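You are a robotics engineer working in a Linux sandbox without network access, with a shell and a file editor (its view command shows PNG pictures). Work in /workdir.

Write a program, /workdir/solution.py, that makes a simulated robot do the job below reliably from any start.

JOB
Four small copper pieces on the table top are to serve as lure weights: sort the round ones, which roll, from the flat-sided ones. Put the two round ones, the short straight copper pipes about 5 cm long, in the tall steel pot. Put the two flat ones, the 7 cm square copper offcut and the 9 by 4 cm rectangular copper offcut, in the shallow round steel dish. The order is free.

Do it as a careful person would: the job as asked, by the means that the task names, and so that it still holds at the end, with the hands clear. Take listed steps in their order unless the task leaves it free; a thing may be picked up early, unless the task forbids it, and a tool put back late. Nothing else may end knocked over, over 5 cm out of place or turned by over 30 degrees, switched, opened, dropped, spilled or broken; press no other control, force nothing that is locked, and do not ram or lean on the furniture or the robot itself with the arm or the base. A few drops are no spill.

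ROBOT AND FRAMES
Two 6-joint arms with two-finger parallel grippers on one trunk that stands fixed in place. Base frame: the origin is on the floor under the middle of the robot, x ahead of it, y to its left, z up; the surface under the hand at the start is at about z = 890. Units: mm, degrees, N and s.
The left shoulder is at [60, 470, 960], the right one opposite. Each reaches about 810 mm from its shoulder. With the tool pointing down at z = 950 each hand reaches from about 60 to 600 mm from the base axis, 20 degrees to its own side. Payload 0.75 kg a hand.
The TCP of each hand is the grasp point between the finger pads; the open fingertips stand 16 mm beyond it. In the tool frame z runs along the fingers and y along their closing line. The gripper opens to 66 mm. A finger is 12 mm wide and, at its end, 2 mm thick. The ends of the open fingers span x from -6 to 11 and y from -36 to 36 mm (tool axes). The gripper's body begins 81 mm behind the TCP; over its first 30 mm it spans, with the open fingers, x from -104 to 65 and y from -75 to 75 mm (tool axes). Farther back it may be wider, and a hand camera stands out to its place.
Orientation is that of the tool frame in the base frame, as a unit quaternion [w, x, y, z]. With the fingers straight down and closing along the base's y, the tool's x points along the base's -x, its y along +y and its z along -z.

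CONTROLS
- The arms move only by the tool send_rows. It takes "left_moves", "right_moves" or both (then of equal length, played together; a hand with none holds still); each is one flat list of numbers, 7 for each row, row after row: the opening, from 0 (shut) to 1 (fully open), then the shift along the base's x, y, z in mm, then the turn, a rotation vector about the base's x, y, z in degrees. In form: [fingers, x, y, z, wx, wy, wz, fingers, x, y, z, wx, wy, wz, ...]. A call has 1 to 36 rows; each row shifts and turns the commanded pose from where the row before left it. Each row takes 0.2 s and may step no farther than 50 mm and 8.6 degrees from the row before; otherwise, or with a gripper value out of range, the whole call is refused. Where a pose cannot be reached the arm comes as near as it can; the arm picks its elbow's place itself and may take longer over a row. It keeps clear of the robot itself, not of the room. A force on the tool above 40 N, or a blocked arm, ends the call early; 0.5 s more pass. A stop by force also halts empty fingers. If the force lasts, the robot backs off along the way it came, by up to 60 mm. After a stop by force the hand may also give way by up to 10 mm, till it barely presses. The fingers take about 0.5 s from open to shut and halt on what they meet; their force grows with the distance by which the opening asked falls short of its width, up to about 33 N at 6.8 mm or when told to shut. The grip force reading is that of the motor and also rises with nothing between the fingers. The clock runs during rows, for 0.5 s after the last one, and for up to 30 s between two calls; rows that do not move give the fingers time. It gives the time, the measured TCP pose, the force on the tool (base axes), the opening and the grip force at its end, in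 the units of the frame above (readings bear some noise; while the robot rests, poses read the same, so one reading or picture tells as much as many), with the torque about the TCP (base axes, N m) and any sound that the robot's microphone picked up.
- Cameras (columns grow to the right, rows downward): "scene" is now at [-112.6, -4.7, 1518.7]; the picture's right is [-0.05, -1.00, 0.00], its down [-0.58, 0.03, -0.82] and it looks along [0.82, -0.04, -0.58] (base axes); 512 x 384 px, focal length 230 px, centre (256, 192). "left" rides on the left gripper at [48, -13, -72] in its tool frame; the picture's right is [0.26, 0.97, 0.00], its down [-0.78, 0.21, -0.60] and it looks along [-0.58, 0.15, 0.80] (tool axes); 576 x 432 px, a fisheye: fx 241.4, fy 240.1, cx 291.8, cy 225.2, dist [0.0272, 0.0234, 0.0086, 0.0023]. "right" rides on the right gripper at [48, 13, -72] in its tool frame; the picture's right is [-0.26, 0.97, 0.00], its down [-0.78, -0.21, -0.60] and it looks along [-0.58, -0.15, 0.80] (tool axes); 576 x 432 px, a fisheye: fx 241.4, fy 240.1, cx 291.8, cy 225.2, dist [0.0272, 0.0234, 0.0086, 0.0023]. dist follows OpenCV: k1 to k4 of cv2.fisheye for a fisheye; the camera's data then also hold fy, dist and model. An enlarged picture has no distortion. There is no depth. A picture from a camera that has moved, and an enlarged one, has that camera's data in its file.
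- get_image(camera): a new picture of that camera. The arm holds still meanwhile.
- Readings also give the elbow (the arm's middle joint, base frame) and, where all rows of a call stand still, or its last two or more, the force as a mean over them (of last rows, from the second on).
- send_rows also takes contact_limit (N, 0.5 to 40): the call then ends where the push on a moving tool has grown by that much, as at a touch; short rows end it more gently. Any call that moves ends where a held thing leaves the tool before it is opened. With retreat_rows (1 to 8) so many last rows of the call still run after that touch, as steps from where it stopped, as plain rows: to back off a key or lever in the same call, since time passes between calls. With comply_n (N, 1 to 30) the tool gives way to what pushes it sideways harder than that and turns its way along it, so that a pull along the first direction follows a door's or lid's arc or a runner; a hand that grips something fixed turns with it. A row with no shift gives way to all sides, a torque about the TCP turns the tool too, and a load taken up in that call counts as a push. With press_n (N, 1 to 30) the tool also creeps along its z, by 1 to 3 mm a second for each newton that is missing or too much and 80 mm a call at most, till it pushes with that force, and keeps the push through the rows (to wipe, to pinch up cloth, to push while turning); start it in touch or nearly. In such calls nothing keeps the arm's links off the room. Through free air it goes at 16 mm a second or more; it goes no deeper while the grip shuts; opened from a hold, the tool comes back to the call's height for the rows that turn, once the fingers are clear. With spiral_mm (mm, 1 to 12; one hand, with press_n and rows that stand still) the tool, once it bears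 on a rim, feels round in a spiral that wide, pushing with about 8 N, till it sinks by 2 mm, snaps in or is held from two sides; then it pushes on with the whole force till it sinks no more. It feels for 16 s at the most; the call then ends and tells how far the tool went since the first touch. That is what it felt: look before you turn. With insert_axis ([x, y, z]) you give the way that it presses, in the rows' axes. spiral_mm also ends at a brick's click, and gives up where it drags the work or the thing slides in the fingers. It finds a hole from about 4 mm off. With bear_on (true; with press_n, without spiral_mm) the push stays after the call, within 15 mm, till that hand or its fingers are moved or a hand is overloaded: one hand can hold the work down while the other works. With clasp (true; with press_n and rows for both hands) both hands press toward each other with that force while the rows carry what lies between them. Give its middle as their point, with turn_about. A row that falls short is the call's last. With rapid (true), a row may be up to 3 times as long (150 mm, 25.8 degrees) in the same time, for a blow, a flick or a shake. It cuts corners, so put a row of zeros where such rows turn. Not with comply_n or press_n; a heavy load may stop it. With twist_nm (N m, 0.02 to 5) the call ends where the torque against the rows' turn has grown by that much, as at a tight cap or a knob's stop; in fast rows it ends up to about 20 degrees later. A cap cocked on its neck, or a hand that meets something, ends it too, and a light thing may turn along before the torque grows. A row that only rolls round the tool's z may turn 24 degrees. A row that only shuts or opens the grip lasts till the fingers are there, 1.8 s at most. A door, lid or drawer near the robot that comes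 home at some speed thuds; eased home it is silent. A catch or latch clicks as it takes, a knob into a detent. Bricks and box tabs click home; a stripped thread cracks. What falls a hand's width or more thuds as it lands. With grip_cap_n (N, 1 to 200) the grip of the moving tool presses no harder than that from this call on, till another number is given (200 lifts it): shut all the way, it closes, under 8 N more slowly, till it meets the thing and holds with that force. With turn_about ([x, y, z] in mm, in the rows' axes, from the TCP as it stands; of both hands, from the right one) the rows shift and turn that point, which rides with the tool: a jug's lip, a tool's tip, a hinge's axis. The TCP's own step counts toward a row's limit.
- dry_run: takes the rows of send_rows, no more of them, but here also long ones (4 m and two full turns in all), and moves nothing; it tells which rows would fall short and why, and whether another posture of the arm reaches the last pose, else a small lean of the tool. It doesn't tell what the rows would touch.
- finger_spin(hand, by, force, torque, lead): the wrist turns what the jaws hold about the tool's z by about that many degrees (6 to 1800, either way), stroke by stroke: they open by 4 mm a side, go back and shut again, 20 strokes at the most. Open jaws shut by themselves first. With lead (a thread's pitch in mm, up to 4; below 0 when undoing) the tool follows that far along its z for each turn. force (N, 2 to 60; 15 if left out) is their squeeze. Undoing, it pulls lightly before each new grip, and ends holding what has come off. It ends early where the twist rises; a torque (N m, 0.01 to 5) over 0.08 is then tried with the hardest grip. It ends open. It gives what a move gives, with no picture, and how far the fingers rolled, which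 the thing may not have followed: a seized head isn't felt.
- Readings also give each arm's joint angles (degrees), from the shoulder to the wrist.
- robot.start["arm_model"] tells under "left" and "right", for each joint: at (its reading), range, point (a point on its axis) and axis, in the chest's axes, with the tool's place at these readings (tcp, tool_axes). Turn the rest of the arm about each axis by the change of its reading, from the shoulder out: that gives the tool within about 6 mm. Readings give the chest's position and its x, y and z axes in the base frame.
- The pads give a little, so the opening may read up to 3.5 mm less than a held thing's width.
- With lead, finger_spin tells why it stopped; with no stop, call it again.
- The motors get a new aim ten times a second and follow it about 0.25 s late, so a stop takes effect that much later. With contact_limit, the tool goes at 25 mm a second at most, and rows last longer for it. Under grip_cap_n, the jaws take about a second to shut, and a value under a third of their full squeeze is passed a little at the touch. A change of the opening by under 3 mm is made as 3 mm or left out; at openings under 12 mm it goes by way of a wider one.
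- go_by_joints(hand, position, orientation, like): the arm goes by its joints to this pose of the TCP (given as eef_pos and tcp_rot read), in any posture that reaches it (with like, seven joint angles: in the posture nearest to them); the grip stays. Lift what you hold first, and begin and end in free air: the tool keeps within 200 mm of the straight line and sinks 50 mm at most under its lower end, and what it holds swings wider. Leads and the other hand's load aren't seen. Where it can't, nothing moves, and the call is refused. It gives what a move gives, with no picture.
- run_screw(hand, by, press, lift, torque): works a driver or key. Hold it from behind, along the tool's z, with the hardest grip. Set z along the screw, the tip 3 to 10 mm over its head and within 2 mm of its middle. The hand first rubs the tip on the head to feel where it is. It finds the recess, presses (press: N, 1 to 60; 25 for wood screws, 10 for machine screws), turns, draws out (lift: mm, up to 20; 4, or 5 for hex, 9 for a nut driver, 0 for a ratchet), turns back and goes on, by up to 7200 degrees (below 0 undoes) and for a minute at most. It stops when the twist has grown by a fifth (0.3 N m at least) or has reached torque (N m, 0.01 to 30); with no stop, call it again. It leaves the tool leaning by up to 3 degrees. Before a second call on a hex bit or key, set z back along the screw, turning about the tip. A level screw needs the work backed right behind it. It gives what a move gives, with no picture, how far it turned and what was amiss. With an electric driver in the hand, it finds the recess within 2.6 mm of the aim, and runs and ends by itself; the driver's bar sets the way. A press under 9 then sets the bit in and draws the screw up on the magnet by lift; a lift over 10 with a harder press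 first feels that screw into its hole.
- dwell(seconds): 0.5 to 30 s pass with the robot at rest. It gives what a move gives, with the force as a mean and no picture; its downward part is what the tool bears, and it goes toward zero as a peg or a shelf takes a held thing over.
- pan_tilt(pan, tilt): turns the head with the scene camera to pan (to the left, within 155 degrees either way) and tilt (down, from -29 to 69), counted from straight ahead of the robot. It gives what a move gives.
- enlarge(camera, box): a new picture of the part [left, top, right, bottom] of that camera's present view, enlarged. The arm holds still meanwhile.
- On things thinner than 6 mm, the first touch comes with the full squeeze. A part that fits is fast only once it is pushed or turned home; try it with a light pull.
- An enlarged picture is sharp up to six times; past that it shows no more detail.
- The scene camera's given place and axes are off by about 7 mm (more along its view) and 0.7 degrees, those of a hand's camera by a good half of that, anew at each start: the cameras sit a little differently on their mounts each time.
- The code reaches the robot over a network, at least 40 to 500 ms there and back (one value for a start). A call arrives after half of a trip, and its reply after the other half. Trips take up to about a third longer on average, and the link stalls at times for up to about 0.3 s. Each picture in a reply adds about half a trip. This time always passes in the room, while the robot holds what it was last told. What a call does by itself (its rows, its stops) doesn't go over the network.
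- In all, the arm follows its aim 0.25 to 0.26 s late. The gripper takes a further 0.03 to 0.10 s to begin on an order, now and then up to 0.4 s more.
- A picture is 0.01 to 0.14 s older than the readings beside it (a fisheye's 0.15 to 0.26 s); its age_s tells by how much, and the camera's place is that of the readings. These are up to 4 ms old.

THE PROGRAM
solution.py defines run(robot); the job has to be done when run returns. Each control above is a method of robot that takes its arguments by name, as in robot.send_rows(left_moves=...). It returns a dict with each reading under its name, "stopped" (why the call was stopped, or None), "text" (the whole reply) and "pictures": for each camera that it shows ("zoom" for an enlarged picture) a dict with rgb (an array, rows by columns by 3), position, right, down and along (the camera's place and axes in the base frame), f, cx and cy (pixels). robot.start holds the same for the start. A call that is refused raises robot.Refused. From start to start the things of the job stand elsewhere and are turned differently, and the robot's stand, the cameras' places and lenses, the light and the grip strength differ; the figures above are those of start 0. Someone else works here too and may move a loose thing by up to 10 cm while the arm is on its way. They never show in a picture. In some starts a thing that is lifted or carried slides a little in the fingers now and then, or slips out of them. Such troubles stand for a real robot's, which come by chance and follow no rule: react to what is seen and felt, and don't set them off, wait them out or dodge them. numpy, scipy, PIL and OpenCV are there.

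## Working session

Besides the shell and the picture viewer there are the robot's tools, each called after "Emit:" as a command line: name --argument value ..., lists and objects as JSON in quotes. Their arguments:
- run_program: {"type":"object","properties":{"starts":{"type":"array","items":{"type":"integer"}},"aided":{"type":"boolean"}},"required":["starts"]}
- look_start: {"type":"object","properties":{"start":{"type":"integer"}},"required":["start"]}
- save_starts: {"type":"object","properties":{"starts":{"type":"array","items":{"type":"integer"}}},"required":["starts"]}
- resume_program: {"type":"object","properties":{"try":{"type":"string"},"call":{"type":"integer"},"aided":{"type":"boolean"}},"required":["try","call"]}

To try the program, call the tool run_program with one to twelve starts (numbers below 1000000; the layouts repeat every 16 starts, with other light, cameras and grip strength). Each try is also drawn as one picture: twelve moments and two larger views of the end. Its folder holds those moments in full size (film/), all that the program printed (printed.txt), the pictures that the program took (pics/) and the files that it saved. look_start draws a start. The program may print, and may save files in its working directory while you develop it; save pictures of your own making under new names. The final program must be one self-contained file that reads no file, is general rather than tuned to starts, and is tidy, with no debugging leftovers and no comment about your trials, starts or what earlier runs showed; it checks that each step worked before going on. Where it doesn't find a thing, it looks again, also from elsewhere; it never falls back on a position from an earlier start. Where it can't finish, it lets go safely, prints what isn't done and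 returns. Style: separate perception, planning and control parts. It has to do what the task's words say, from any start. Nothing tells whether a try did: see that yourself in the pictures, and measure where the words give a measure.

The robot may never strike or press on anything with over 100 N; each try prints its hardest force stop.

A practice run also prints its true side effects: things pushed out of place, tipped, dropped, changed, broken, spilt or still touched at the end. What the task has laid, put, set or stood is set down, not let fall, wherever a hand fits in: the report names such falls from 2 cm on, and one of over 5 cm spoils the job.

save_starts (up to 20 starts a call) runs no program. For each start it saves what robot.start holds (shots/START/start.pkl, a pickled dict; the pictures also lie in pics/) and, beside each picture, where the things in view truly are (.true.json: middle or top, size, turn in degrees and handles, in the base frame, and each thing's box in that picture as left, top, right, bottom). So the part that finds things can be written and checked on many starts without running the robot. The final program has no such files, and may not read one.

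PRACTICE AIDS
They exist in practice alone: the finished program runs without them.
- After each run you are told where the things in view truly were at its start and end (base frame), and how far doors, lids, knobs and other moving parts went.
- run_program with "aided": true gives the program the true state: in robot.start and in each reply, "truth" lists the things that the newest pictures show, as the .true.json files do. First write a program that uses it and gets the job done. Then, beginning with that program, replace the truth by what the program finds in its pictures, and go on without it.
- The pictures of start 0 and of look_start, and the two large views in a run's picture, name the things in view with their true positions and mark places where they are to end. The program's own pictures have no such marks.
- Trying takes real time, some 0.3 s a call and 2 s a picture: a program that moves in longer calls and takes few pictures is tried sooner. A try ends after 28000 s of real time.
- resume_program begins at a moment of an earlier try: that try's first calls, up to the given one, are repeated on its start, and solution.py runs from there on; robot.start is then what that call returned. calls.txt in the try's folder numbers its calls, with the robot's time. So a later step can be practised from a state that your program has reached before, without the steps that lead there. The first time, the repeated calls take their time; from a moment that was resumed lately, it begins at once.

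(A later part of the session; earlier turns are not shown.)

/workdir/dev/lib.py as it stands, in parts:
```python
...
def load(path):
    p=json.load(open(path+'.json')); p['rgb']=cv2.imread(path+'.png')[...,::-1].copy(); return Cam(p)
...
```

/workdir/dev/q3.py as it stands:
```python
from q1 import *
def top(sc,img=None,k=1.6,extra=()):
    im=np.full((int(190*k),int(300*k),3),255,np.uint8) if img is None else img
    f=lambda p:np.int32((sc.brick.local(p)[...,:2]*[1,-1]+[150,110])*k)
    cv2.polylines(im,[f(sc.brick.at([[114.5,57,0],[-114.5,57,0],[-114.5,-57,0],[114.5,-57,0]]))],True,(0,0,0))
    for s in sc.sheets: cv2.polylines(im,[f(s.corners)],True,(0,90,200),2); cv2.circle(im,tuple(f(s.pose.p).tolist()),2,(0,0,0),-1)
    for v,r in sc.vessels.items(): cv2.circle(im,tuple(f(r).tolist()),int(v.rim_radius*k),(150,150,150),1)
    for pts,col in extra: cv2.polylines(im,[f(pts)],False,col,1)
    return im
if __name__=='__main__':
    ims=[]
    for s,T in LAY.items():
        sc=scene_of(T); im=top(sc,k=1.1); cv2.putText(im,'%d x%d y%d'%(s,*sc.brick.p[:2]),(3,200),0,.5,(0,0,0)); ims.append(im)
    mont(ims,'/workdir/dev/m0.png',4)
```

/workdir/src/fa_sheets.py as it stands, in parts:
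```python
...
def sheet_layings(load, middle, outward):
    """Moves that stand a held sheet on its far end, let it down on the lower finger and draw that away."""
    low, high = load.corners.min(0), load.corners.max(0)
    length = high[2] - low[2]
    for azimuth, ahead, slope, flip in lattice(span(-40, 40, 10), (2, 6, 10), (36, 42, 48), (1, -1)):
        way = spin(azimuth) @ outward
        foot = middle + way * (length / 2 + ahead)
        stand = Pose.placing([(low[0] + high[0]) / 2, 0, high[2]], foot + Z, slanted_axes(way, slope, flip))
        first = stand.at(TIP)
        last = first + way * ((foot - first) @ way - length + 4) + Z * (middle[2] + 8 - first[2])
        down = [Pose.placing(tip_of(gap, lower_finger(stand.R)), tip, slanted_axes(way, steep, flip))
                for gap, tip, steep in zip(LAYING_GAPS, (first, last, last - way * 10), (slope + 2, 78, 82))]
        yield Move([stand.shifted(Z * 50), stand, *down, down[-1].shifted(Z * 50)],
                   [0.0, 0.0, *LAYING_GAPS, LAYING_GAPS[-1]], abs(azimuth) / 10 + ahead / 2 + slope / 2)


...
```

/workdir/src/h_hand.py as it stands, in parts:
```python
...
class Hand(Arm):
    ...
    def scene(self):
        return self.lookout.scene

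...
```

```bash
cd /workdir && ls shots | tr '\n' ' '; python3 - <<'E'
import json,glob
for f in sorted(glob.glob('/workdir/shots/*/pics/*scene.true.json'))[:4]:
    T=json.load(open(f)); T=T if isinstance(T,list) else T.get('things',T)
    print([(t['name'],t.get('centre'),t.get('size'),t.get('yaw')) for t in T if 'mallet' in t['name'] or 'dish' in t['name'] or 'brick' in t['name']])
print([t['name'] for t in T])
E
```

```text
0 1 10 11 12 13 14 15 2 3 4 5 6 7 8 9 [('dish', None, [94.0, 94.0], -90.0), ('firebrick', [390.0, 44.0, 906.0], [229.0, 114.0, 32.0], -90.0), ('steel parts dish', [430.0, -176.0, 911.0], [150.0, 146.0, 42.0], -90.0)]
[('dish', None, [94.0, 94.0], -90.0), ('firebrick', [375.0, 90.0, 906.0], [229.0, 114.0, 32.0], -90.0), ('steel parts dish', [415.0, -130.0, 911.0], [150.0, 146.0, 42.0], -90.0), ('wooden mallet', [395.0, -350.0, 920.0], [307.0, 115.0, 61.0], -86.0)]
[('dish', None, [94.0, 94.0], -90.0), ('wooden mallet', [410.0, -281.0, 920.0], [307.0, 115.0, 61.0], -86.0), ('firebrick', [390.0, 159.0, 906.0], [229.0, 114.0, 32.0], -90.0), ('steel parts dish', [430.0, -61.0, 911.0], [150.0, 146.0, 42.0], -90.0)]
[('dish', None, [94.0, 94.0], -90.0), ('wooden mallet', [410.0, -322.0, 920.0], [307.0, 115.0, 61.0], -86.0), ('firebrick', [390.0, 118.0, 906.0], [229.0, 114.0, 32.0], -90.0), ('steel parts dish', [430.0, -102.0, 911.0], [150.0, 146.0, 42.0], -90.0)]
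['short copper pipe', 'steel quench pot', 'short copper pipe', 'copper offcut', 'dish', 'copper offcut', 'wooden mallet', 'firebrick', 'red igniter button', 'steel parts dish', 'propane torch', 'torch gas valve']
```

```bash
cd /workdir/dev && sed -i 's/(2, 6, 10), (36, 42, 48), (1, -1))/(2, 6, 10), (42, 48), (1, -1))/' ../src/fa_sheets.py && python3 q2.py 0 3 5 8 13| sed 's/| [lr] [a-z]* \[[^|]*//g'; cd ..; python3 dev/build.py
```

```text
== 0 | scoop rect 0 c2 (42, np.float64(24.7)) | scoop squa 15 c1 (42, np.float64(24.7)) 10.4s
== 3 | scoop squa 8 c2 (42, np.float64(26.6)) | scoop rect 15 c1 (42, np.float64(24.7)) 7.5s
== 5 | scoop rect 15 c1 (42, np.float64(24.7)) | scoop squa 8 c5 (42, np.float64(28.6)) 15.3s
== 8 | scoop rect 15 c1 (42, np.float64(24.7)) | scoop squa 8 c10 (42, np.float64(28.6)) 19.2s
== 13 | scoop squa 15 c5 (42, np.float64(28.7)) | scoop rect 15 c1 (42, np.float64(24.7)) 11.7s
```

Emit:
run_program --starts '[64,65,66,67,68,69,70,71,76,77]'

```text
start 64: the program ran to its end; ended at 495 s after 243 calls; force stops 0; side effects: none; picture: runs/020_start64/film.png
truly, at the start (base frame, mm): short copper pipe middle [413.0, 125.0, 930.0], turned -162.0 degrees; steel quench pot middle [614.0, -32.0, 948.0], turned -146.0 degrees; short copper pipe middle [363.0, 8.0, 930.0], turned 77.0 degrees; copper offcut middle [363.0, 18.0, 922.0], turned 167.0 degrees; dish top [430.0, -176.0, 904.0], turned -90.0 degrees; copper offcut middle [404.0, 120.0, 922.0], turned -162.0 degrees; wooden mallet middle [410.0, -396.0, 920.0], turned -86.0 degrees; firebrick middle [390.0, 44.0, 906.0], turned -90.0 degrees; steel parts dish middle [430.0, -176.0, 911.0], turned -90.0 degrees
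truly, at the end (base frame, mm): steel quench pot middle [614.0, -32.0, 948.0], turned -146.0 degrees; copper offcut middle [436.0, -169.0, 904.0], turned -169.0 degrees; dish top [430.0, -176.0, 904.0], turned -90.0 degrees; copper offcut middle [430.0, 129.0, 922.0], turned 151.0 degrees; wooden mallet middle [410.0, -396.0, 920.0], turned -86.0 degrees; steel parts dish middle [430.0, -176.0, 911.0], turned -90.0 degrees; first bend of the curved copper strip middle [603.0, 422.0, 890.0], turned to 0.0 degrees (shut 0.0, open 70.0); second bend of the curved copper strip middle [604.0, 377.0, 890.0], turned to 0.0 degrees (shut 0.0, open 70.0); third bend of the curved copper strip middle [608.0, 331.0, 890.0], turned to 0.0 degrees (shut 0.0, open 70.0); curved copper strip middle [614.0, 286.0, 890.0], turned -90.0 degrees; fourth bend of the curved copper strip middle [624.0, 242.0, 890.0], turned to 0.0 degrees (shut 0.0, open 70.0); firebrick middle [401.0, 37.0, 906.0], turned -94.0 degrees
truly, parts that move: first bend of the curved copper strip turns from 0 (shut) to 70 (open) degrees: 0 at the start, 0 to 0 on the way, 0 at the end; second bend of the curved copper strip turns from 0 (shut) to 70 (open) degrees: 0 at the start, 0 to 0 on the way, 0 at the end; third bend of the curved copper strip turns from 0 (shut) to 70 (open) degrees: 0 at the start, 0 to 0 on the way, 0 at the end; fourth bend of the curved copper strip turns from 0 (shut) to 70 (open) degrees: 0 at the start, 0 to 0 on the way, 0 at the end; sixth bend of the curved copper strip turns from 0 (shut) to 70 (open) degrees: 0 at the start, 0 to 0 on the way, 0 at the end; fifth bend of the curved copper strip turns from 0 (shut) to 70 (open) degrees: 0 at the start, 0 to 0 on the way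, 0 at the end; twelfth bend of the large copper sheet turns from 0 (shut) to 45 (open) degrees: -0 at the start, -0 to -0 on the way, -0 at the end
Trouble: no piece that is left can be found and reached
Trouble: no piece that is left can be found and reached
Trouble: no piece that is left can be found and reached
Trouble: no piece that is left can be found and reached
Trouble: no piece that is left can be found and reached
Trouble: no piece that is left can be found and reached
Trouble: no piece that is left can be found and reached
Trouble: no piece that is left can be found and reached
Trouble: no piece that is left can be found and reached
Trouble: no piece that is left can be found and reached
Trouble: no piece that is left can be found and reached
Trouble: no piece that is left can be found and reached
Not done: a square offcut is not known to be in the dish.

start 65: the program ran to its end; ended at 364 s after 169 calls; force stops 0; side effects: none; picture: runs/020_start65/film.png
truly, at the start (base frame, mm): short copper pipe middle [356.0, 114.0, 930.0], turned -132.0 degrees; steel quench pot middle [581.0, 5.0, 948.0], turned -93.0 degrees; short copper pipe middle [354.0, 9.0, 930.0], turned -111.0 degrees; copper offcut middle [352.0, -1.0, 922.0], turned -21.0 degrees; dish top [415.0, -130.0, 904.0], turned -90.0 degrees; copper offcut middle [351.0, 105.0, 922.0], turned -132.0 degrees; wooden mallet middle [395.0, -350.0, 920.0], turned -86.0 degrees; firebrick middle [375.0, 90.0, 906.0], turned -90.0 degrees; steel parts dish middle [415.0, -130.0, 911.0], turned -90.0 degrees; propane torch middle [655.0, -607.0, 1071.0], turned -160.0 degrees; torch gas valve middle [679.0, -675.0, 1181.0], turned to 0.0 degrees (shut 0.0, open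 180.0)
truly, at the end (base frame, mm): steel quench pot middle [581.0, 5.0, 948.0], turned -93.0 degrees; copper offcut middle [428.0, -130.0, 904.0], turned 1.0 degrees; dish top [415.0, -130.0, 904.0], turned -90.0 degrees; copper offcut middle [424.0, -114.0, 906.0], turned -38.0 degrees; wooden mallet middle [395.0, -350.0, 920.0], turned -86.0 degrees; first bend of the curved copper strip middle [553.0, 422.0, 890.0], turned to 0.0 degrees (shut 0.0, open 70.0); second bend of the curved copper strip middle [554.0, 377.0, 890.0], turned to 0.0 degrees (shut 0.0, open 70.0); third bend of the curved copper strip middle [558.0, 331.0, 890.0], turned to 0.0 degrees (shut 0.0, open 70.0); curved copper strip middle [564.0, 286.0, 890.0], turned -90.0 degrees; steel parts dish middle [415.0, -130.0, 911.0], turned -90.0 degrees; firebrick middle [375.0, 90.0, 906.0], turned -90.0 degrees; fourth bend of the curved copper strip middle [574.0, 242.0, 890.0], turned to 0.0 degrees (shut 0.0, open 70.0); fifth bend of the curved copper strip middle [586.0, 198.0, 890.0], turned to 0.0 degrees (shut 0.0, open 70.0); propane torch middle [655.0, -607.0, 1071.0], turned -160.0 degrees
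truly, parts that move: torch gas valve turns from 0 (shut) to 180 (open) degrees: 0 at the start, 0 to 0 on the way, 0 at the end; first bend of the curved copper strip turns from 0 (shut) to 70 (open) degrees: 0 at the start, 0 to 0 on the way, 0 at the end; second bend of the curved copper strip turns from 0 (shut) to 70 (open) degrees: 0 at the start, 0 to 0 on the way, 0 at the end; third bend of the curved copper strip turns from 0 (shut) to 70 (open) degrees: 0 at the start, 0 to 0 on the way, 0 at the end; fourth bend of the curved copper strip turns from 0 (shut) to 70 (open) degrees: 0 at the start, 0 to 0 on the way, 0 at the end; fifth bend of the curved copper strip turns from 0 (shut) to 70 (open) degrees: 0 at the start, 0 to 0 on the way, 0 at the end; sixth bend of the curved copper strip turns from 0 (shut) to 70 (open) degrees: 0 at the start, 0 to 0 on the way, 0 at the end
Done: both pipes are in the pot and both offcuts in the dish.

start 66: the program ran to its end; ended at 535 s after 255 calls; force stops 0; side effects: none; picture: runs/020_start66/film.png
truly, at the start (base frame, mm): short copper pipe middle [340.0, 100.0, 930.0], turned -78.0 degrees; steel quench pot middle [539.0, 112.0, 948.0], turned -14.0 degrees; short copper pipe middle [341.0, 7.0, 930.0], turned -103.0 degrees; copper offcut middle [341.0, -3.0, 922.0], turned -13.0 degrees; dish top [398.0, -130.0, 904.0], turned -90.0 degrees; copper offcut middle [344.0, 91.0, 922.0], turned -78.0 degrees; wooden mallet middle [378.0, -350.0, 920.0], turned -86.0 degrees; firebrick middle [358.0, 90.0, 906.0], turned -90.0 degrees; red igniter button middle [703.0, -602.0, 1233.0], slid to -0.0 (shut 0.0, open 4.0); steel parts dish middle [398.0, -130.0, 911.0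], turned -90.0 degrees; fourth bend of the curved copper strip middle [624.0, 242.0, 890.0], turned to 0.0 degrees (shut 0.0, open 70.0)
truly, at the end (base frame, mm): short copper pipe middle [538.0, 82.0, 902.0], turned 60.0 degrees; steel quench pot middle [539.0, 112.0, 948.0], turned -14.0 degrees; short copper pipe middle [558.0, 116.0, 902.0], turned -128.0 degrees; copper offcut middle [341.0, -3.0, 922.0], turned -14.0 degrees; dish top [398.0, -130.0, 904.0], turned -90.0 degrees; copper offcut middle [344.0, 91.0, 922.0], turned -78.0 degrees; wooden mallet middle [378.0, -350.0, 920.0], turned -86.0 degrees; steel parts dish middle [398.0, -130.0, 911.0], turned -90.0 degrees; first bend of the curved copper strip middle [603.0, 422.0, 890.0], turned to 0.0 degrees (shut 0.0, open 70.0); second bend of the curved copper strip middle [604.0, 377.0, 890.0], turned to 0.0 degrees (shut 0.0, open 70.0); firebrick middle [358.0, 90.0, 906.0], turned -90.0 degrees; third bend of the curved copper strip middle [608.0, 331.0, 890.0], turned to 0.0 degrees (shut 0.0, open 70.0); curved copper strip middle [614.0, 286.0, 890.0], turned -90.0 degrees; fourth bend of the curved copper strip middle [624.0, 242.0, 890.0], turned to 0.0 degrees (shut 0.0, open 70.0)
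truly, parts that move: red igniter button slides from 0 (shut) to 4 (open) mm: -0 at the start, -0 to -0 on the way, -0 at the end; fourth bend of the curved copper strip turns from 0 (shut) to 70 (open) degrees: 0 at the start, 0 to 0 on the way, 0 at the end; first bend of the curved copper strip turns from 0 (shut) to 70 (open) degrees: 0 at the start, 0 to 0 on the way, 0 at the end; second bend of the curved copper strip turns from 0 (shut) to 70 (open) degrees: 0 at the start, 0 to 0 on the way, 0 at the end; third bend of the curved copper strip turns from 0 (shut) to 70 (open) degrees: 0 at the start, 0 to 0 on the way, 0 at the end; fifth bend of the curved copper strip turns from 0 (shut) to 70 (open) degrees: 0 at the start, 0 to 0 on the way, 0 at the end; sixth bend of the curved copper strip turns from 0 (shut) to 70 (open) degrees: 0 at the start, 0 to 0 on the way, 0 at the end
Trouble: the right hand cannot tell where it is
Trouble: the right hand cannot tell where it is
Trouble: the right hand cannot tell where it is
Trouble: the right hand cannot tell where it is
Trouble: the right hand cannot tell where it is
Trouble: the right hand cannot tell where it is
Trouble: the right hand cannot tell where it is
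Trouble: the right hand cannot tell where it is
Trouble: the right hand cannot tell where it is
Trouble: the right hand cannot tell where it is
Trouble: the right hand cannot tell where it is
Trouble: the right hand cannot tell where it is
Not done: a square offcut is not known to be in the dish.
Not done: a rectangular offcut is not known to be in the dish.

start 67: the program ran to its end; ended at 275 s after 137 calls; force stops 0; side effects: none; picture: runs/020_start67/film.png
truly, at the start (base frame, mm): short copper pipe middle [302.0, 73.0, 930.0], turned -19.0 degrees; steel quench pot middle [538.0, -54.0, 948.0], turned 23.0 degrees; short copper pipe middle [341.0, -90.0, 930.0], turned 114.0 degrees; copper offcut middle [335.0, -82.0, 922.0], turned -156.0 degrees; dish top [380.0, -232.0, 904.0], turned -90.0 degrees; copper offcut middle [312.0, 72.0, 922.0], turned -19.0 degrees; firebrick middle [340.0, -12.0, 906.0], turned -90.0 degrees; steel parts dish middle [380.0, -232.0, 911.0], turned -90.0 degrees; first bend of the curved copper strip middle [553.0, 372.0, 890.0], turned to 0.0 degrees (shut 0.0, open 70.0); second bend of the curved copper strip middle [554.0, 327.0, 890.0], turned to 0.0 degrees (shut 0.0, open 70.0); third bend of the curved copper strip middle [558.0, 281.0, 890.0], turned to 0.0 degrees (shut 0.0, open 70.0)
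truly, at the end (base frame, mm): steel quench pot middle [538.0, -54.0, 948.0], turned 23.0 degrees; copper offcut middle [389.0, -230.0, 905.0], turned -167.0 degrees; dish top [380.0, -232.0, 904.0], turned -90.0 degrees; copper offcut middle [392.0, -227.0, 904.0], turned -3.0 degrees; wooden mallet middle [360.0, -452.0, 920.0], turned -86.0 degrees; steel parts dish middle [380.0, -232.0, 911.0], turned -90.0 degrees; first bend of the curved copper strip middle [553.0, 372.0, 890.0], turned to 0.0 degrees (shut 0.0, open 70.0); second bend of the curved copper strip middle [554.0, 327.0, 890.0], turned to 0.0 degrees (shut 0.0, open 70.0); third bend of the curved copper strip middle [558.0, 281.0, 890.0], turned to 0.0 degrees (shut 0.0, open 70.0); curved copper strip middle [564.0, 235.0, 890.0], turned -90.0 degrees; fourth bend of the curved copper strip middle [574.0, 192.0, 890.0], turned to 0.0 degrees (shut 0.0, open 70.0)
truly, parts that move: first bend of the curved copper strip turns from 0 (shut) to 70 (open) degrees: 0 at the start, 0 to 0 on the way, 0 at the end; second bend of the curved copper strip turns from 0 (shut) to 70 (open) degrees: 0 at the start, 0 to 0 on the way, 0 at the end; third bend of the curved copper strip turns from 0 (shut) to 70 (open) degrees: 0 at the start, 0 to 0 on the way, 0 at the end; fourth bend of the curved copper strip turns from 0 (shut) to 70 (open) degrees: 0 at the start, 0 to 0 on the way, 0 at the end; fifth bend of the curved copper strip turns from 0 (shut) to 70 (open) degrees: 0 at the start, 0 to 0 on the way, 0 at the end; sixth bend of the curved copper strip turns from 0 (shut) to 70 (open) degrees: 0 at the start, 0 to 0 on the way, 0 at the end
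Done: both pipes are in the pot and both offcuts in the dish.

start 68: the program ran to its end; ended at 369 s after 176 calls; force stops 0; side effects: none; picture: runs/020_start68/film.png
truly, at the start (base frame, mm): short copper pipe middle [307.0, 122.0, 930.0], turned 32.0 degrees; steel quench pot middle [608.0, 151.0, 948.0], turned 82.0 degrees; short copper pipe middle [355.0, 21.0, 930.0], turned 169.0 degrees; copper offcut middle [345.0, 21.0, 922.0], turned -101.0 degrees; dish top [380.0, -118.0, 904.0], turned -90.0 degrees; copper offcut middle [314.0, 129.0, 922.0], turned 32.0 degrees; wooden mallet middle [360.0, -338.0, 920.0], turned -86.0 degrees; firebrick middle [340.0, 102.0, 906.0], turned -90.0 degrees; red igniter button middle [653.0, -452.0, 1233.0], slid to -0.0 (shut 0.0, open 4.0); torch gas valve middle [679.0, -525.0, 1181.0], turned to 0.0 degrees (shut 0.0, open 180.0); propane torch middle [655.0, -457.0, 1071.0], turned -160.0 degrees; steel parts dish middle [380.0, -118.0, 911.0], turned -90.0 degrees; sixth bend of the curved copper strip middle [600.0, 305.0, 890.0], turned to 0.0 degrees (shut 0.0, open 70.0); fifth bend of the curved copper strip middle [586.0, 348.0, 890.0], turned to 0.0 degrees (shut 0.0, open 70.0)
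truly, at the end (base frame, mm): steel quench pot middle [608.0, 151.0, 948.0], turned 82.0 degrees; copper offcut middle [389.0, -119.0, 904.0], turned -143.0 degrees; dish top [380.0, -118.0, 904.0], turned -90.0 degrees; copper offcut middle [390.0, -114.0, 905.0], turned 11.0 degrees; wooden mallet middle [360.0, -338.0, 920.0], turned -86.0 degrees; curved copper strip middle [564.0, 436.0, 890.0], turned -90.0 degrees; third bend of the curved copper strip middle [558.0, 481.0, 890.0], turned to 0.0 degrees (shut 0.0, open 70.0); fourth bend of the curved copper strip middle [574.0, 392.0, 890.0], turned to 0.0 degrees (shut 0.0, open 70.0); steel parts dish middle [380.0, -118.0, 911.0], turned -90.0 degrees; red igniter button middle [653.0, -452.0, 1233.0], slid to -0.0 (shut 0.0, open 4.0); second bend of the curved copper strip middle [554.0, 527.0, 890.0], turned to 0.0 degrees (shut 0.0, open 70.0); firebrick middle [339.0, 100.0, 906.0], turned -90.0 degrees; fifth bend of the curved copper strip middle [586.0, 348.0, 890.0], turned to 0.0 degrees (shut 0.0, open 70.0); first bend of the curved copper strip middle [553.0, 572.0, 890.0], turned to 0.0 degrees (shut 0.0, open 70.0); propane torch middle [655.0, -457.0, 1071.0], turned -160.0 degrees; sixth bend of the curved copper strip middle [600.0, 305.0, 890.0], turned to 0.0 degrees (shut 0.0, open 70.0)
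truly, parts that move: red igniter button slides from 0 (shut) to 4 (open) mm: -0 at the start, -0 to -0 on the way, -0 at the end; torch gas valve turns from 0 (shut) to 180 (open) degrees: 0 at the start, 0 to 0 on the way, 0 at the end; sixth bend of the curved copper strip turns from 0 (shut) to 70 (open) degrees: 0 at the start, 0 to 0 on the way, 0 at the end; fifth bend of the curved copper strip turns from 0 (shut) to 70 (open) degrees: 0 at the start, 0 to 0 on the way, 0 at the end; third bend of the curved copper strip turns from 0 (shut) to 70 (open) degrees: 0 at the start, 0 to 0 on the way, 0 at the end; fourth bend of the curved copper strip turns from 0 (shut) to 70 (open) degrees: 0 at the start, 0 to 0 on the way, 0 at the end; second bend of the curved copper strip turns from 0 (shut) to 70 (open) degrees: 0 at the start, 0 to 0 on the way, 0 at the end; first bend of the curved copper strip turns from 0 (shut) to 70 (open) degrees: 0 at the start, 0 to 0 on the way, 0 at the end
Trouble: the square offcut is not where it was
Done: both pipes are in the pot and both offcuts in the dish.

start 69: the program ran to its end; ended at 401 s after 200 calls; force stops 0; side effects: none; picture: runs/020_start69/film.png
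truly, at the start (base frame, mm): short copper pipe middle [340.0, 95.0, 930.0], turned -121.0 degrees; steel quench pot middle [514.0, 76.0, 948.0], turned -87.0 degrees; short copper pipe middle [327.0, -8.0, 930.0], turned -76.0 degrees; copper offcut middle [332.0, -17.0, 922.0], turned 14.0 degrees; dish top [366.0, -180.0, 904.0], turned -90.0 degrees; copper offcut middle [337.0, 85.0, 922.0], turned -121.0 degrees; wooden mallet middle [346.0, -400.0, 920.0], turned -86.0 degrees; steel parts dish middle [366.0, -180.0, 911.0], turned -90.0 degrees; first bend of the curved copper strip middle [603.0, 372.0, 890.0], turned to 0.0 degrees (shut 0.0, open 70.0); second bend of the curved copper strip middle [604.0, 327.0, 890.0], turned to 0.0 degrees (shut 0.0, open 70.0); third bend of the curved copper strip middle [608.0, 281.0, 890.0], turned to 0.0 degrees (shut 0.0, open 70.0)
truly, at the end (base frame, mm): steel quench pot middle [514.0, 76.0, 948.0], turned -87.0 degrees; copper offcut middle [379.0, -170.0, 904.0], turned 29.0 degrees; dish top [366.0, -180.0, 904.0], turned -90.0 degrees; copper offcut middle [370.0, -155.0, 905.0], turned -41.0 degrees; wooden mallet middle [346.0, -400.0, 920.0], turned -86.0 degrees; steel parts dish middle [366.0, -180.0, 911.0], turned -90.0 degrees; first bend of the curved copper strip middle [603.0, 372.0, 890.0], turned to 0.0 degrees (shut 0.0, open 70.0); second bend of the curved copper strip middle [604.0, 327.0, 890.0], turned to 0.0 degrees (shut 0.0, open 70.0); third bend of the curved copper strip middle [608.0, 281.0, 890.0], turned to 0.0 degrees (shut 0.0, open 70.0); curved copper strip middle [614.0, 236.0, 890.0], turned -90.0 degrees; firebrick middle [326.0, 40.0, 906.0], turned -90.0 degrees
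truly, parts that move: first bend of the curved copper strip turns from 0 (shut) to 70 (open) degrees: 0 at the start, 0 to 0 on the way, 0 at the end; second bend of the curved copper strip turns from 0 (shut) to 70 (open) degrees: 0 at the start, 0 to 0 on the way, 0 at the end; third bend of the curved copper strip turns from 0 (shut) to 70 (open) degrees: 0 at the start, 0 to 0 on the way, 0 at the end; fourth bend of the curved copper strip turns from 0 (shut) to 70 (open) degrees: 0 at the start, 0 to 0 on the way, 0 at the end; fifth bend of the curved copper strip turns from 0 (shut) to 70 (open) degrees: 0 at the start, 0 to 0 on the way, 0 at the end; sixth bend of the curved copper strip turns from 0 (shut) to 70 (open) degrees: 0 at the start, 0 to 0 on the way, 0 at the end
Trouble: the pipe is not where it was
Done: both pipes are in the pot and both offcuts in the dish.

start 70: the program ran to its end; ended at 382 s after 178 calls; force stops 0; side effects: none; picture: runs/020_start70/film.png
truly, at the start (base frame, mm): short copper pipe middle [300.0, 78.0, 930.0], turned -149.0 degrees; steel quench pot middle [505.0, 8.0, 948.0], turned 153.0 degrees; short copper pipe middle [284.0, -32.0, 930.0], turned -162.0 degrees; copper offcut middle [275.0, -37.0, 922.0], turned -72.0 degrees; dish top [349.0, -180.0, 904.0], turned -90.0 degrees; copper offcut middle [293.0, 71.0, 922.0], turned -149.0 degrees; steel parts dish middle [349.0, -180.0, 911.0], turned -90.0 degrees; firebrick middle [309.0, 40.0, 906.0], turned -90.0 degrees; first bend of the curved copper strip middle [553.0, 372.0, 890.0], turned to 0.0 degrees (shut 0.0, open 70.0); second bend of the curved copper strip middle [554.0, 327.0, 890.0], turned to 0.0 degrees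 (shut 0.0, open 70.0); third bend of the curved copper strip middle [558.0, 281.0, 890.0], turned to 0.0 degrees (shut 0.0, open 70.0)
truly, at the end (base frame, mm): steel quench pot middle [505.0, 8.0, 948.0], turned 153.0 degrees; copper offcut middle [364.0, -172.0, 904.0], turned -29.0 degrees; dish top [349.0, -180.0, 904.0], turned -90.0 degrees; copper offcut middle [360.0, -184.0, 905.0], turned 125.0 degrees; wooden mallet middle [329.0, -400.0, 920.0], turned -86.0 degrees; steel parts dish middle [349.0, -180.0, 911.0], turned -90.0 degrees; first bend of the curved copper strip middle [553.0, 372.0, 890.0], turned to 0.0 degrees (shut 0.0, open 70.0); second bend of the curved copper strip middle [554.0, 327.0, 890.0], turned to 0.0 degrees (shut 0.0, open 70.0); third bend of the curved copper strip middle [558.0, 281.0, 890.0], turned to 0.0 degrees (shut 0.0, open 70.0); curved copper strip middle [564.0, 235.0, 890.0], turned -90.0 degrees; fourth bend of the curved copper strip middle [574.0, 192.0, 890.0], turned to 0.0 degrees (shut 0.0, open 70.0); firebrick middle [312.0, 37.0, 906.0], turned -90.0 degrees
truly, parts that move: first bend of the curved copper strip turns from 0 (shut) to 70 (open) degrees: 0 at the start, 0 to 0 on the way, 0 at the end; second bend of the curved copper strip turns from 0 (shut) to 70 (open) degrees: 0 at the start, 0 to 0 on the way, 0 at the end; third bend of the curved copper strip turns from 0 (shut) to 70 (open) degrees: 0 at the start, 0 to 0 on the way, 0 at the end; fourth bend of the curved copper strip turns from 0 (shut) to 70 (open) degrees: 0 at the start, 0 to 0 on the way, 0 at the end; fifth bend of the curved copper strip turns from 0 (shut) to 70 (open) degrees: 0 at the start, 0 to 0 on the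 way, 0 at the end; sixth bend of the curved copper strip turns from 0 (shut) to 70 (open) degrees: 0 at the start, 0 to 0 on the way, 0 at the end
Done: both pipes are in the pot and both offcuts in the dish.

start 71: the program ran to its end; ended at 412 s after 181 calls; force stops 0; side effects: none; picture: runs/020_start71/film.png
truly, at the start (base frame, mm): short copper pipe middle [331.0, 112.0, 930.0], turned -116.0 degrees; steel quench pot middle [521.0, -95.0, 948.0], turned -96.0 degrees; short copper pipe middle [282.0, -46.0, 930.0], turned -92.0 degrees; copper offcut middle [284.0, -56.0, 922.0], turned -2.0 degrees; dish top [348.0, -180.0, 904.0], turned -90.0 degrees; copper offcut middle [329.0, 102.0, 922.0], turned -116.0 degrees; steel parts dish middle [348.0, -180.0, 911.0], turned -90.0 degrees; firebrick middle [308.0, 40.0, 906.0], turned -90.0 degrees; first bend of the curved copper strip middle [553.0, 372.0, 890.0], turned to 0.0 degrees (shut 0.0, open 70.0); second bend of the curved copper strip middle [554.0, 327.0, 890.0], turned to 0.0 degrees (shut 0.0, open 70.0); third bend of the curved copper strip middle [558.0, 281.0, 890.0], turned to 0.0 degrees (shut 0.0, open 70.0); wooden mallet middle [328.0, -400.0, 920.0], turned -86.0 degrees
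truly, at the end (base frame, mm): steel quench pot middle [521.0, -95.0, 948.0], turned -96.0 degrees; copper offcut middle [360.0, -174.0, 904.0], turned 11.0 degrees; dish top [348.0, -180.0, 904.0], turned -90.0 degrees; copper offcut middle [356.0, -173.0, 905.0], turned -16.0 degrees; wooden mallet middle [328.0, -400.0, 920.0], turned -86.0 degrees; steel parts dish middle [348.0, -180.0, 911.0], turned -90.0 degrees; first bend of the curved copper strip middle [553.0, 372.0, 890.0], turned to 0.0 degrees (shut 0.0, open 70.0); second bend of the curved copper strip middle [554.0, 327.0, 890.0], turned to 0.0 degrees (shut 0.0, open 70.0); third bend of the curved copper strip middle [558.0, 281.0, 890.0], turned to 0.0 degrees (shut 0.0, open 70.0); curved copper strip middle [564.0, 236.0, 890.0], turned -90.0 degrees; firebrick middle [308.0, 40.0, 906.0], turned -90.0 degrees; fourth bend of the curved copper strip middle [574.0, 192.0, 890.0], turned to 0.0 degrees (shut 0.0, open 70.0)
truly, parts that move: first bend of the curved copper strip turns from 0 (shut) to 70 (open) degrees: 0 at the start, 0 to 0 on the way, 0 at the end; second bend of the curved copper strip turns from 0 (shut) to 70 (open) degrees: 0 at the start, 0 to 0 on the way, 0 at the end; third bend of the curved copper strip turns from 0 (shut) to 70 (open) degrees: 0 at the start, 0 to 0 on the way, 0 at the end; fourth bend of the curved copper strip turns from 0 (shut) to 70 (open) degrees: 0 at the start, 0 to 0 on the way, 0 at the end; fifth bend of the curved copper strip turns from 0 (shut) to 70 (open) degrees: 0 at the start, 0 to 0 on the way, 0 at the end; sixth bend of the curved copper strip turns from 0 (shut) to 70 (open) degrees: 0 at the start, 0 to 0 on the way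, 0 at the end
Done: both pipes are in the pot and both offcuts in the dish.

start 76: the program ran to its end; ended at 342 s after 156 calls; force stops 0; side effects: none; picture: runs/020_start76/film.png
truly, at the start (base frame, mm): short copper pipe middle [323.0, 174.0, 930.0], turned -72.0 degrees; steel quench pot middle [587.0, -11.0, 948.0], turned 50.0 degrees; short copper pipe middle [331.0, 57.0, 930.0], turned 65.0 degrees; copper offcut middle [333.0, 67.0, 922.0], turned 155.0 degrees; dish top [380.0, -132.0, 904.0], turned -90.0 degrees; copper offcut middle [328.0, 165.0, 922.0], turned -72.0 degrees; wooden mallet middle [360.0, -352.0, 920.0], turned -86.0 degrees; firebrick middle [340.0, 88.0, 906.0], turned -90.0 degrees; propane torch middle [655.0, -557.0, 1071.0], turned -160.0 degrees; torch gas valve middle [679.0, -625.0, 1181.0], turned to 0.0 degrees (shut 0.0, open 180.0); fourth bend of the curved copper strip middle [574.0, 292.0, 890.0], turned to 0.0 degrees (shut 0.0, open 70.0); fifth bend of the curved copper strip middle [586.0, 248.0, 890.0], turned to 0.0 degrees (shut 0.0, open 70.0); curved copper strip middle [564.0, 336.0, 890.0], turned -90.0 degrees; sixth bend of the curved copper strip middle [600.0, 205.0, 890.0], turned to 0.0 degrees (shut 0.0, open 70.0); steel parts dish middle [380.0, -132.0, 911.0], turned -90.0 degrees; third bend of the curved copper strip middle [558.0, 381.0, 890.0], turned to 0.0 degrees (shut 0.0, open 70.0)
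truly, at the end (base frame, mm): steel quench pot middle [587.0, -11.0, 948.0], turned 50.0 degrees; copper offcut middle [390.0, -125.0, 904.0], turned -172.0 degrees; dish top [380.0, -132.0, 904.0], turned -90.0 degrees; copper offcut middle [388.0, -114.0, 911.0], turned -39.0 degrees; wooden mallet middle [360.0, -352.0, 920.0], turned -86.0 degrees; steel parts dish middle [380.0, -132.0, 911.0], turned -90.0 degrees; second bend of the curved copper strip middle [554.0, 427.0, 890.0], turned to 0.0 degrees (shut 0.0, open 70.0); third bend of the curved copper strip middle [558.0, 381.0, 890.0], turned to 0.0 degrees (shut 0.0, open 70.0); first bend of the curved copper strip middle [553.0, 472.0, 890.0], turned to 0.0 degrees (shut 0.0, open 70.0); curved copper strip middle [564.0, 336.0, 890.0], turned -90.0 degrees; fourth bend of the curved copper strip middle [574.0, 292.0, 890.0], turned to 0.0 degrees (shut 0.0, open 70.0); firebrick middle [338.0, 79.0, 906.0], turned -89.0 degrees; fifth bend of the curved copper strip middle [586.0, 248.0, 890.0], turned to 0.0 degrees (shut 0.0, open 70.0); propane torch middle [655.0, -557.0, 1071.0], turned -160.0 degrees; sixth bend of the curved copper strip middle [600.0, 205.0, 890.0], turned to 0.0 degrees (shut 0.0, open 70.0)
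truly, parts that move: torch gas valve turns from 0 (shut) to 180 (open) degrees: 0 at the start, 0 to 0 on the way, 0 at the end; fourth bend of the curved copper strip turns from 0 (shut) to 70 (open) degrees: 0 at the start, 0 to 0 on the way, 0 at the end; fifth bend of the curved copper strip turns from 0 (shut) to 70 (open) degrees: 0 at the start, 0 to 0 on the way, 0 at the end; sixth bend of the curved copper strip turns from 0 (shut) to 70 (open) degrees: 0 at the start, 0 to 0 on the way, 0 at the end; third bend of the curved copper strip turns from 0 (shut) to 70 (open) degrees: 0 at the start, 0 to 0 on the way, 0 at the end; second bend of the curved copper strip turns from 0 (shut) to 70 (open) degrees: 0 at the start, 0 to 0 on the way, 0 at the end; first bend of the curved copper strip turns from 0 (shut) to 70 (open) degrees: 0 at the start, 0 to 0 on the way, 0 at the end; twelfth bend of the large copper sheet turns from 0 (shut) to 45 (open) degrees: -0 at the start, -0 to -0 on the way, -0 at the end
Done: both pipes are in the pot and both offcuts in the dish.

start 77: the program ran to its end; ended at 544 s after 268 calls; force stops 0; side effects: offcut on the floor; offcut was dropped, not set down; copper offcut was let fall 107 cm into its place; picture: runs/020_start77/film.png
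truly, at the start (base frame, mm): short copper pipe middle [413.0, 87.0, 930.0], turned -41.0 degrees; steel quench pot middle [594.0, 13.0, 948.0], turned 179.0 degrees; short copper pipe middle [433.0, -17.0, 930.0], turned 119.0 degrees; copper offcut middle [426.0, -9.0, 922.0], turned -151.0 degrees; dish top [480.0, -145.0, 904.0], turned -90.0 degrees; copper offcut middle [422.0, 83.0, 922.0], turned -41.0 degrees; wooden mallet middle [460.0, -365.0, 920.0], turned -86.0 degrees
truly, at the end (base frame, mm): steel quench pot middle [594.0, 13.0, 948.0], turned 179.0 degrees; copper offcut middle [188.0, -470.0, 0.0], turned -149.0 degrees; dish top [479.0, -145.0, 904.0], turned -90.0 degrees; copper offcut middle [489.0, -142.0, 904.0], turned -28.0 degrees; wooden mallet middle [460.0, -365.0, 920.0], turned -86.0 degrees; steel parts dish middle [479.0, -145.0, 911.0], turned -90.0 degrees; firebrick middle [440.0, 75.0, 906.0], turned -90.0 degrees; first bend of the curved copper strip middle [653.0, 372.0, 890.0], turned to 0.0 degrees (shut 0.0, open 70.0); second bend of the curved copper strip middle [654.0, 327.0, 890.0], turned to 0.0 degrees (shut 0.0, open 70.0)
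truly, parts that move: first bend of the curved copper strip turns from 0 (shut) to 70 (open) degrees: 0 at the start, 0 to 0 on the way, 0 at the end; second bend of the curved copper strip turns from 0 (shut) to 70 (open) degrees: 0 at the start, 0 to 0 on the way, 0 at the end; third bend of the curved copper strip turns from 0 (shut) to 70 (open) degrees: 0 at the start, 0 to 0 on the way, 0 at the end; fifth bend of the curved copper strip turns from 0 (shut) to 70 (open) degrees: 0 at the start, 0 to 0 on the way, 0 at the end; sixth bend of the curved copper strip turns from 0 (shut) to 70 (open) degrees: 0 at the start, 0 to 0 on the way, 0 at the end; fourth bend of the curved copper strip turns from 0 (shut) to 70 (open) degrees: 0 at the start, 0 to 0 on the way, 0 at the end
Trouble: the rectangular offcut seems to lie on the brick still
Trouble: the hand does not get to its place
Trouble: no piece that is left can be found and reached
Trouble: no piece that is left can be found and reached
Trouble: no piece that is left can be found and reached
Trouble: no piece that is left can be found and reached
Trouble: no piece that is left can be found and reached
Trouble: no piece that is left can be found and reached
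Trouble: no piece that is left can be found and reached
Trouble: no piece that is left can be found and reached
Trouble: no piece that is left can be found and reached
Trouble: no piece that is left can be found and reached
Not done: a rectangular offcut is not known to be in the dish.
```

```bash
cd /workdir && echo ==77; grep -n "" runs/020_start77/log.txt | sed -n '/SCOOP rect/,+42p' | cut -c1-170; echo ==64; grep -n "" runs/020_start64/log.txt | sed -n '/laid/,/Trouble/p' | grep -v " at \| fix" | cut -c1-170;  echo ==66; sed -n '1,/Trouble/p' runs/020_start66/log.txt | tail -12 | cut -c1-170
```

```text
==77
68: 78 SCOOP rectangular offcut [ 96.6 -40.5   1. ]
69: 79   at right [356.8 -32.6 984.7] q [ 75.  16. 103. -77.  50.  19.] F [0.3, 2.4, 5.6]
70: 80   fix [-0.9  0.7  0. ] [0.2 0.1 0.1]
71: 80   sight 1.44 [ 0.  -0.4  0. ] -0.0
72: 82   fix [-0.   0.7  0.1] [ 0.  -0.  -0.1]
73: 85   reach miss 0.5 [ 0.4 -0.3 -0.3] F [-0.3, 1.5, -8.5]
74: 87   fix [-0.3  0.3  0.9] [ 0.2 -0.  -0. ]
75: 87   reach miss 0.8 [-0.6  0.1  0.4] F [-5.7, -12.4, 2.9]
76: 88   load 0.0 27.1
77: 90   fix [ 0.7 -0.4 -0.6] [-0.1  0.  -0.1]
78: 90   sight 0.62 [21.7 -1.   0. ] 152.0
79: 90 Trouble: the rectangular offcut seems to lie on the brick still
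80: 91   at right [ 296.6 -399.8 1125.5] q [ 18. -19.  94.  -1. 105.  22.] F [2.2, 1.7, -8.1]
81: 95 survey brick [442.2  76.6 922. ] -89.7 pot [ 593.7   15.1 1005. ] dish [ 482.7 -143.2  932. ] 0
82: 95   find square offcut False 1.47 [425.9  74.5 923. ] -40 922.0
83: 97   find rectangular offcut False 1.16 [ 488.9 -397.8  891. ] -82 890.0
84: 98 TEXT None | ['heard: thud, thud']
85: 98   series 1 cost 69
86: 98 SHIFT 3 right square offcut [425.9  74.5 923. ] -> [398.9  98.3 923. ] -42
87: 99   at right [458.4  53.  963.1] q [54. 44. 42. -2. 63.  8.] F [-15.7, -22.8, -5.1]
88:100   fix [-0.3  1.2 -0.2] [-0.  -0.2  0. ]
89:100   sight 1.40 [ 0.1 -0.4  0. ] -0.0
90:101   at right [455.6  54.1 974.7] q [54. 44. 40. -2. 66.  8.] F [2.0, 2.2, -8.2]
91:107   reach miss 6.5 [1.2 2.6 5.8] F [-14.8, -21.7, -4.1]
92:107 Trouble: the hand does not get to its place
93:109   at right [ 297.9 -399.2 1128.9] q [ 17. -20.  94.  -0. 104.  20.] F [11.3, 5.3, 6.9]
94:114 survey brick [442.2  76.6 922. ] -89.7 pot [ 593.7   15.1 1005. ] dish [ 482.7 -143.2  932. ] 0
95:114   find square offcut False 1.47 [425.9  74.5 923. ] -40 922.0
96:115   series 1 cost 69
97:115 SHIFT 3 right square offcut [425.9  74.5 923. ] -> [398.9  98.3 923. ] -42
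98:116   at right [457.7  53.5 962.1] q [54. 44. 43. -2. 63.  7.] F [-9.0, -12.6, -1.1]
99:117   fix [-0.3 -0.3 -0.8] [-0.2  0.  -0.1]
100:117   sight 1.39 [ 0.3 -0.1  0. ] -0.0
101:118   at right [455.5  53.1 975.6] q [54. 44. 40. -3. 66.  8.] F [1.0, 0.6, -8.0]
102:122   reach miss 0.7 [ 0.2 -0.5  0.5] F [-16.1, -20.4, -4.1]
103:123   landed [ 1.7  1.1 -3.3] F [8.1, 13.0, 14.1]
104:124   pressed [ 4.6 -2.  -0. ] F [-12.3, -24.3, -1.6]
105:125   pressed [ 0.1  1.3 -2.2] F [10.5, 17.9, -0.1]
106:127   at right [ 298.7 -399.1 1133.4] q [ 17. -20.  93.  -0. 105.  20.] F [10.8, 4.4, 7.3]
107:132 survey brick [442.2  76.7 922. ] -89.7 pot [ 593.7   15.  1005. ] dish [ 482.7 -143.1  932. ] 0
108:132   find square offcut False 1.47 [398.5  99.3 923. ] -43 922.0
109:134 SCOOP square offcut [-22.9 -43.5   1. ]
110:135   at right [353.9  98.7 978.1] q [ 79.  40.  63. -66.  60.   2.] F [-4.2, -21.0, 0.6]
==64
83: 97   laid [-1.4 -1.6 -2.3] F [-11.7, -9.8, -2.7]
85:104 survey brick [384.3  48.  922. ] -90.0 pot [ 605.6  -28.5 1005. ] dish [ 423.7 -172.1  932. ] 3116
86:104   find square offcut False 1.47 [391.6 127.1 923. ] -162 922.0
87:104   series 2 cost 200
88:104 SHIFT 5 left square offcut [391.6 127.1 923. ] -> [350.8 131.1 923. ] 156
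91:106   sight 1.21 [0.4 0.  0. ] 0.0
93:111   reach miss 0.9 [-0.2 -0.1 -0.9] F [3.2, -3.0, 4.5]
94:112   landed [ 0.7  0.2 -0.4] F [5.6, -6.9, 19.8]
95:113   pressed [ 2.1 -0.3 -0. ] F [13.6, -14.2, 3.4]
97:120 survey brick [384.3  48.  922. ] -90.0 pot [ 605.7  -28.5 1005. ] dish [ 423.7 -172.1  932. ] 3117
98:120   find square offcut False 1.47 [373.4 141.3 923. ] 175 922.0
99:120   series 3 cost 272
100:120 SHIFT 2 left square offcut [373.4 141.3 923. ] -> [391.7 131.8 923. ] 178
103:122   sight 1.35 [0.5 0.4 0. ] 0.0
104:128   reach miss 1.1 [ 0.6 -0.3 -0.8] F [11.9, -14.2, 0.3]
105:129   landed [ 0.5  1.  -1.7] F [1.8, -3.1, 20.3]
106:130   pressed [-2.7  0.3 -0. ] F [-14.5, 14.8, 6.9]
107:131   pressed [ 0.4 -0.9 -1.2] F [-14.1, 12.4, 10.2]
109:138 survey brick [387.8  45.1 922. ] -91.1 pot [ 605.7  -28.4 1005. ] dish [ 423.7 -172.1  932. ] 3115
110:138   find square offcut False 1.47 [392.9 136.9 923. ] 176 922.0
111:138   series 4 cost 328
112:138 SHIFT 2 left square offcut [392.9 136.9 923. ] -> [410.1 131.8 923. ] 175
115:140   sight 1.33 [0.5 0.6 0. ] -0.0
116:143   reach miss 1.3 [ 1.3  0.  -0.4] F [-8.4, 11.2, -1.5]
117:144   landed [ 0.6  0.2 -1.2] F [3.7, -4.0, 19.4]
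118:145   pressed [-3.9 -3.1 -0. ] F [-10.9, 6.2, 10.3]
119:146   pressed [-1.1 -3.1 -0.6] F [-13.4, 6.8, 9.6]
121:153 survey brick [391.5  43.3 922. ] -92.5 pot [ 605.7  -28.4 1005. ] dish [ 423.7 -172.1  932. ] 3111
122:153   find square offcut False 1.47 [411.4 133.4 923. ] 174 922.0
123:153   series 4 cost 352
124:153 SHIFT 2 left square offcut [411.4 133.4 923. ] -> [424.2 125.7 923. ] 172
127:155   sight 1.29 [0.5 0.2 0. ] 0.0
128:158   reach miss 0.6 [ 0.3 -0.5  0.2] F [-10.0, 11.2, -1.1]
129:159   landed [-1.4 -0.4 -1.7] F [2.1, -0.5, 18.0]
130:160   pressed [-3.2 -1.  -0. ] F [-15.0, 11.8, 6.3]
131:161   pressed [ 0.3 -1.7 -1.3] F [-14.0, 9.1, 4.9]
133:168 survey brick [394.7  41.2 922. ] -93.7 pot [ 605.7  -28.5 1005. ] dish [ 423.7 -172.1  932. ] 3115
134:168   find square offcut False 1.47 [424.3 129.3 923. ] 171 922.0
135:168   series 4 cost 338
136:168 SHIFT 1 left square offcut [424.3 129.3 923. ] -> [429.3 126.1 923. ] 172
139:170   sight 1.28 [0.5 0.3 0. ] -0.0
140:174   reach miss 1.2 [ 0.3 -1.  -0.6] F [0.9, -1.8, 5.4]
141:175   landed [-0.9  0.2 -1.7] F [2.6, -3.7, 18.6]
142:176   pressed [-3.4  0.3 -0. ] F [-15.2, 14.6, 7.0]
143:177   pressed [-0.6 -0.7 -0.8] F [-14.3, 9.5, 7.0]
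145:184 survey brick [395.4  40.9 922. ] -94.0 pot [ 605.7  -28.5 1005. ] dish [ 423.8 -172.1  932. ] 3116
146:184   find square offcut False 1.47 [429.3 128.2 923. ] 170 922.0
147:184   series 5 cost 403
148:184 SHIFT 3 left square offcut [429.3 128.2 923. ] -> [411.9 135.1 923. ] 151
151:186   sight 1.14 [ 0.5 -0.3  0. ] 1.0
153:190   reach miss 1.4 [ 0.5 -0.9  1. ] F [-17.5, 16.9, -5.3]
154:191   landed [-0.4  0.5 -1.5] F [11.3, -11.8, 19.4]
155:192   pressed [ 0.6  0.9 -0. ] F [16.5, -15.9, 4.2]
157:199 survey brick [395.3  41.  922. ] -93.9 pot [ 605.7  -28.4 1005. ] dish [ 423.7 -172.1  932. ] 3116
158:199   find square offcut False 1.46 [420.2 141.7 923. ] 151 922.0
159:199 Trouble: no piece that is left can be found and reached
==66
 55 survey brick [354.8  87.2 922. ] -90.2 pot [ 532.7  107.9 1005. ] dish [ 394.  -132.9  932. ] 0
 55   find square offcut False 1.48 [336.3  79.3 923. ] -78 922.0
 55   find rectangular offcut False 1.46 [333.4  -5.3 923. ] -14 922.0
 55   series 1 cost 62
 55 SHIFT 2 right rectangular offcut [333.4  -5.3 923. ] -> [312.5  -3.5 923. ] -13
 56   at right [ 346.5   73.9 1006.9] q [62. 32. 55.  1. 63. -0.] F [-11.4, -22.2, -6.9]
 58   at right [354.6  70.2 973.5] q [ 54.  40.  48.  22.  71. -46.] F [-2.1, -2.5, 2.2]
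 60   at right [321.3  66.9 982.7] q [ 71.  40.  46. -20.  78.  44.] F [-2.7, -10.7, -7.0]
 62   at right [349.1  77.2 986.7] q [62. 34. 56.  2. 61. -1.] F [12.7, 24.5, 3.9]
 64   at right [342.4  74.2 969.4] q [65. 37. 52. -9. 67. 20.] F [-9.9, -25.0, -6.8]
 66   at right [352.3  71.3 963.2] q [ 57.  35.  58.  16.  60. -29.] F [10.3, 17.0, 1.8]
 67 Trouble: the right hand cannot tell where it is
```

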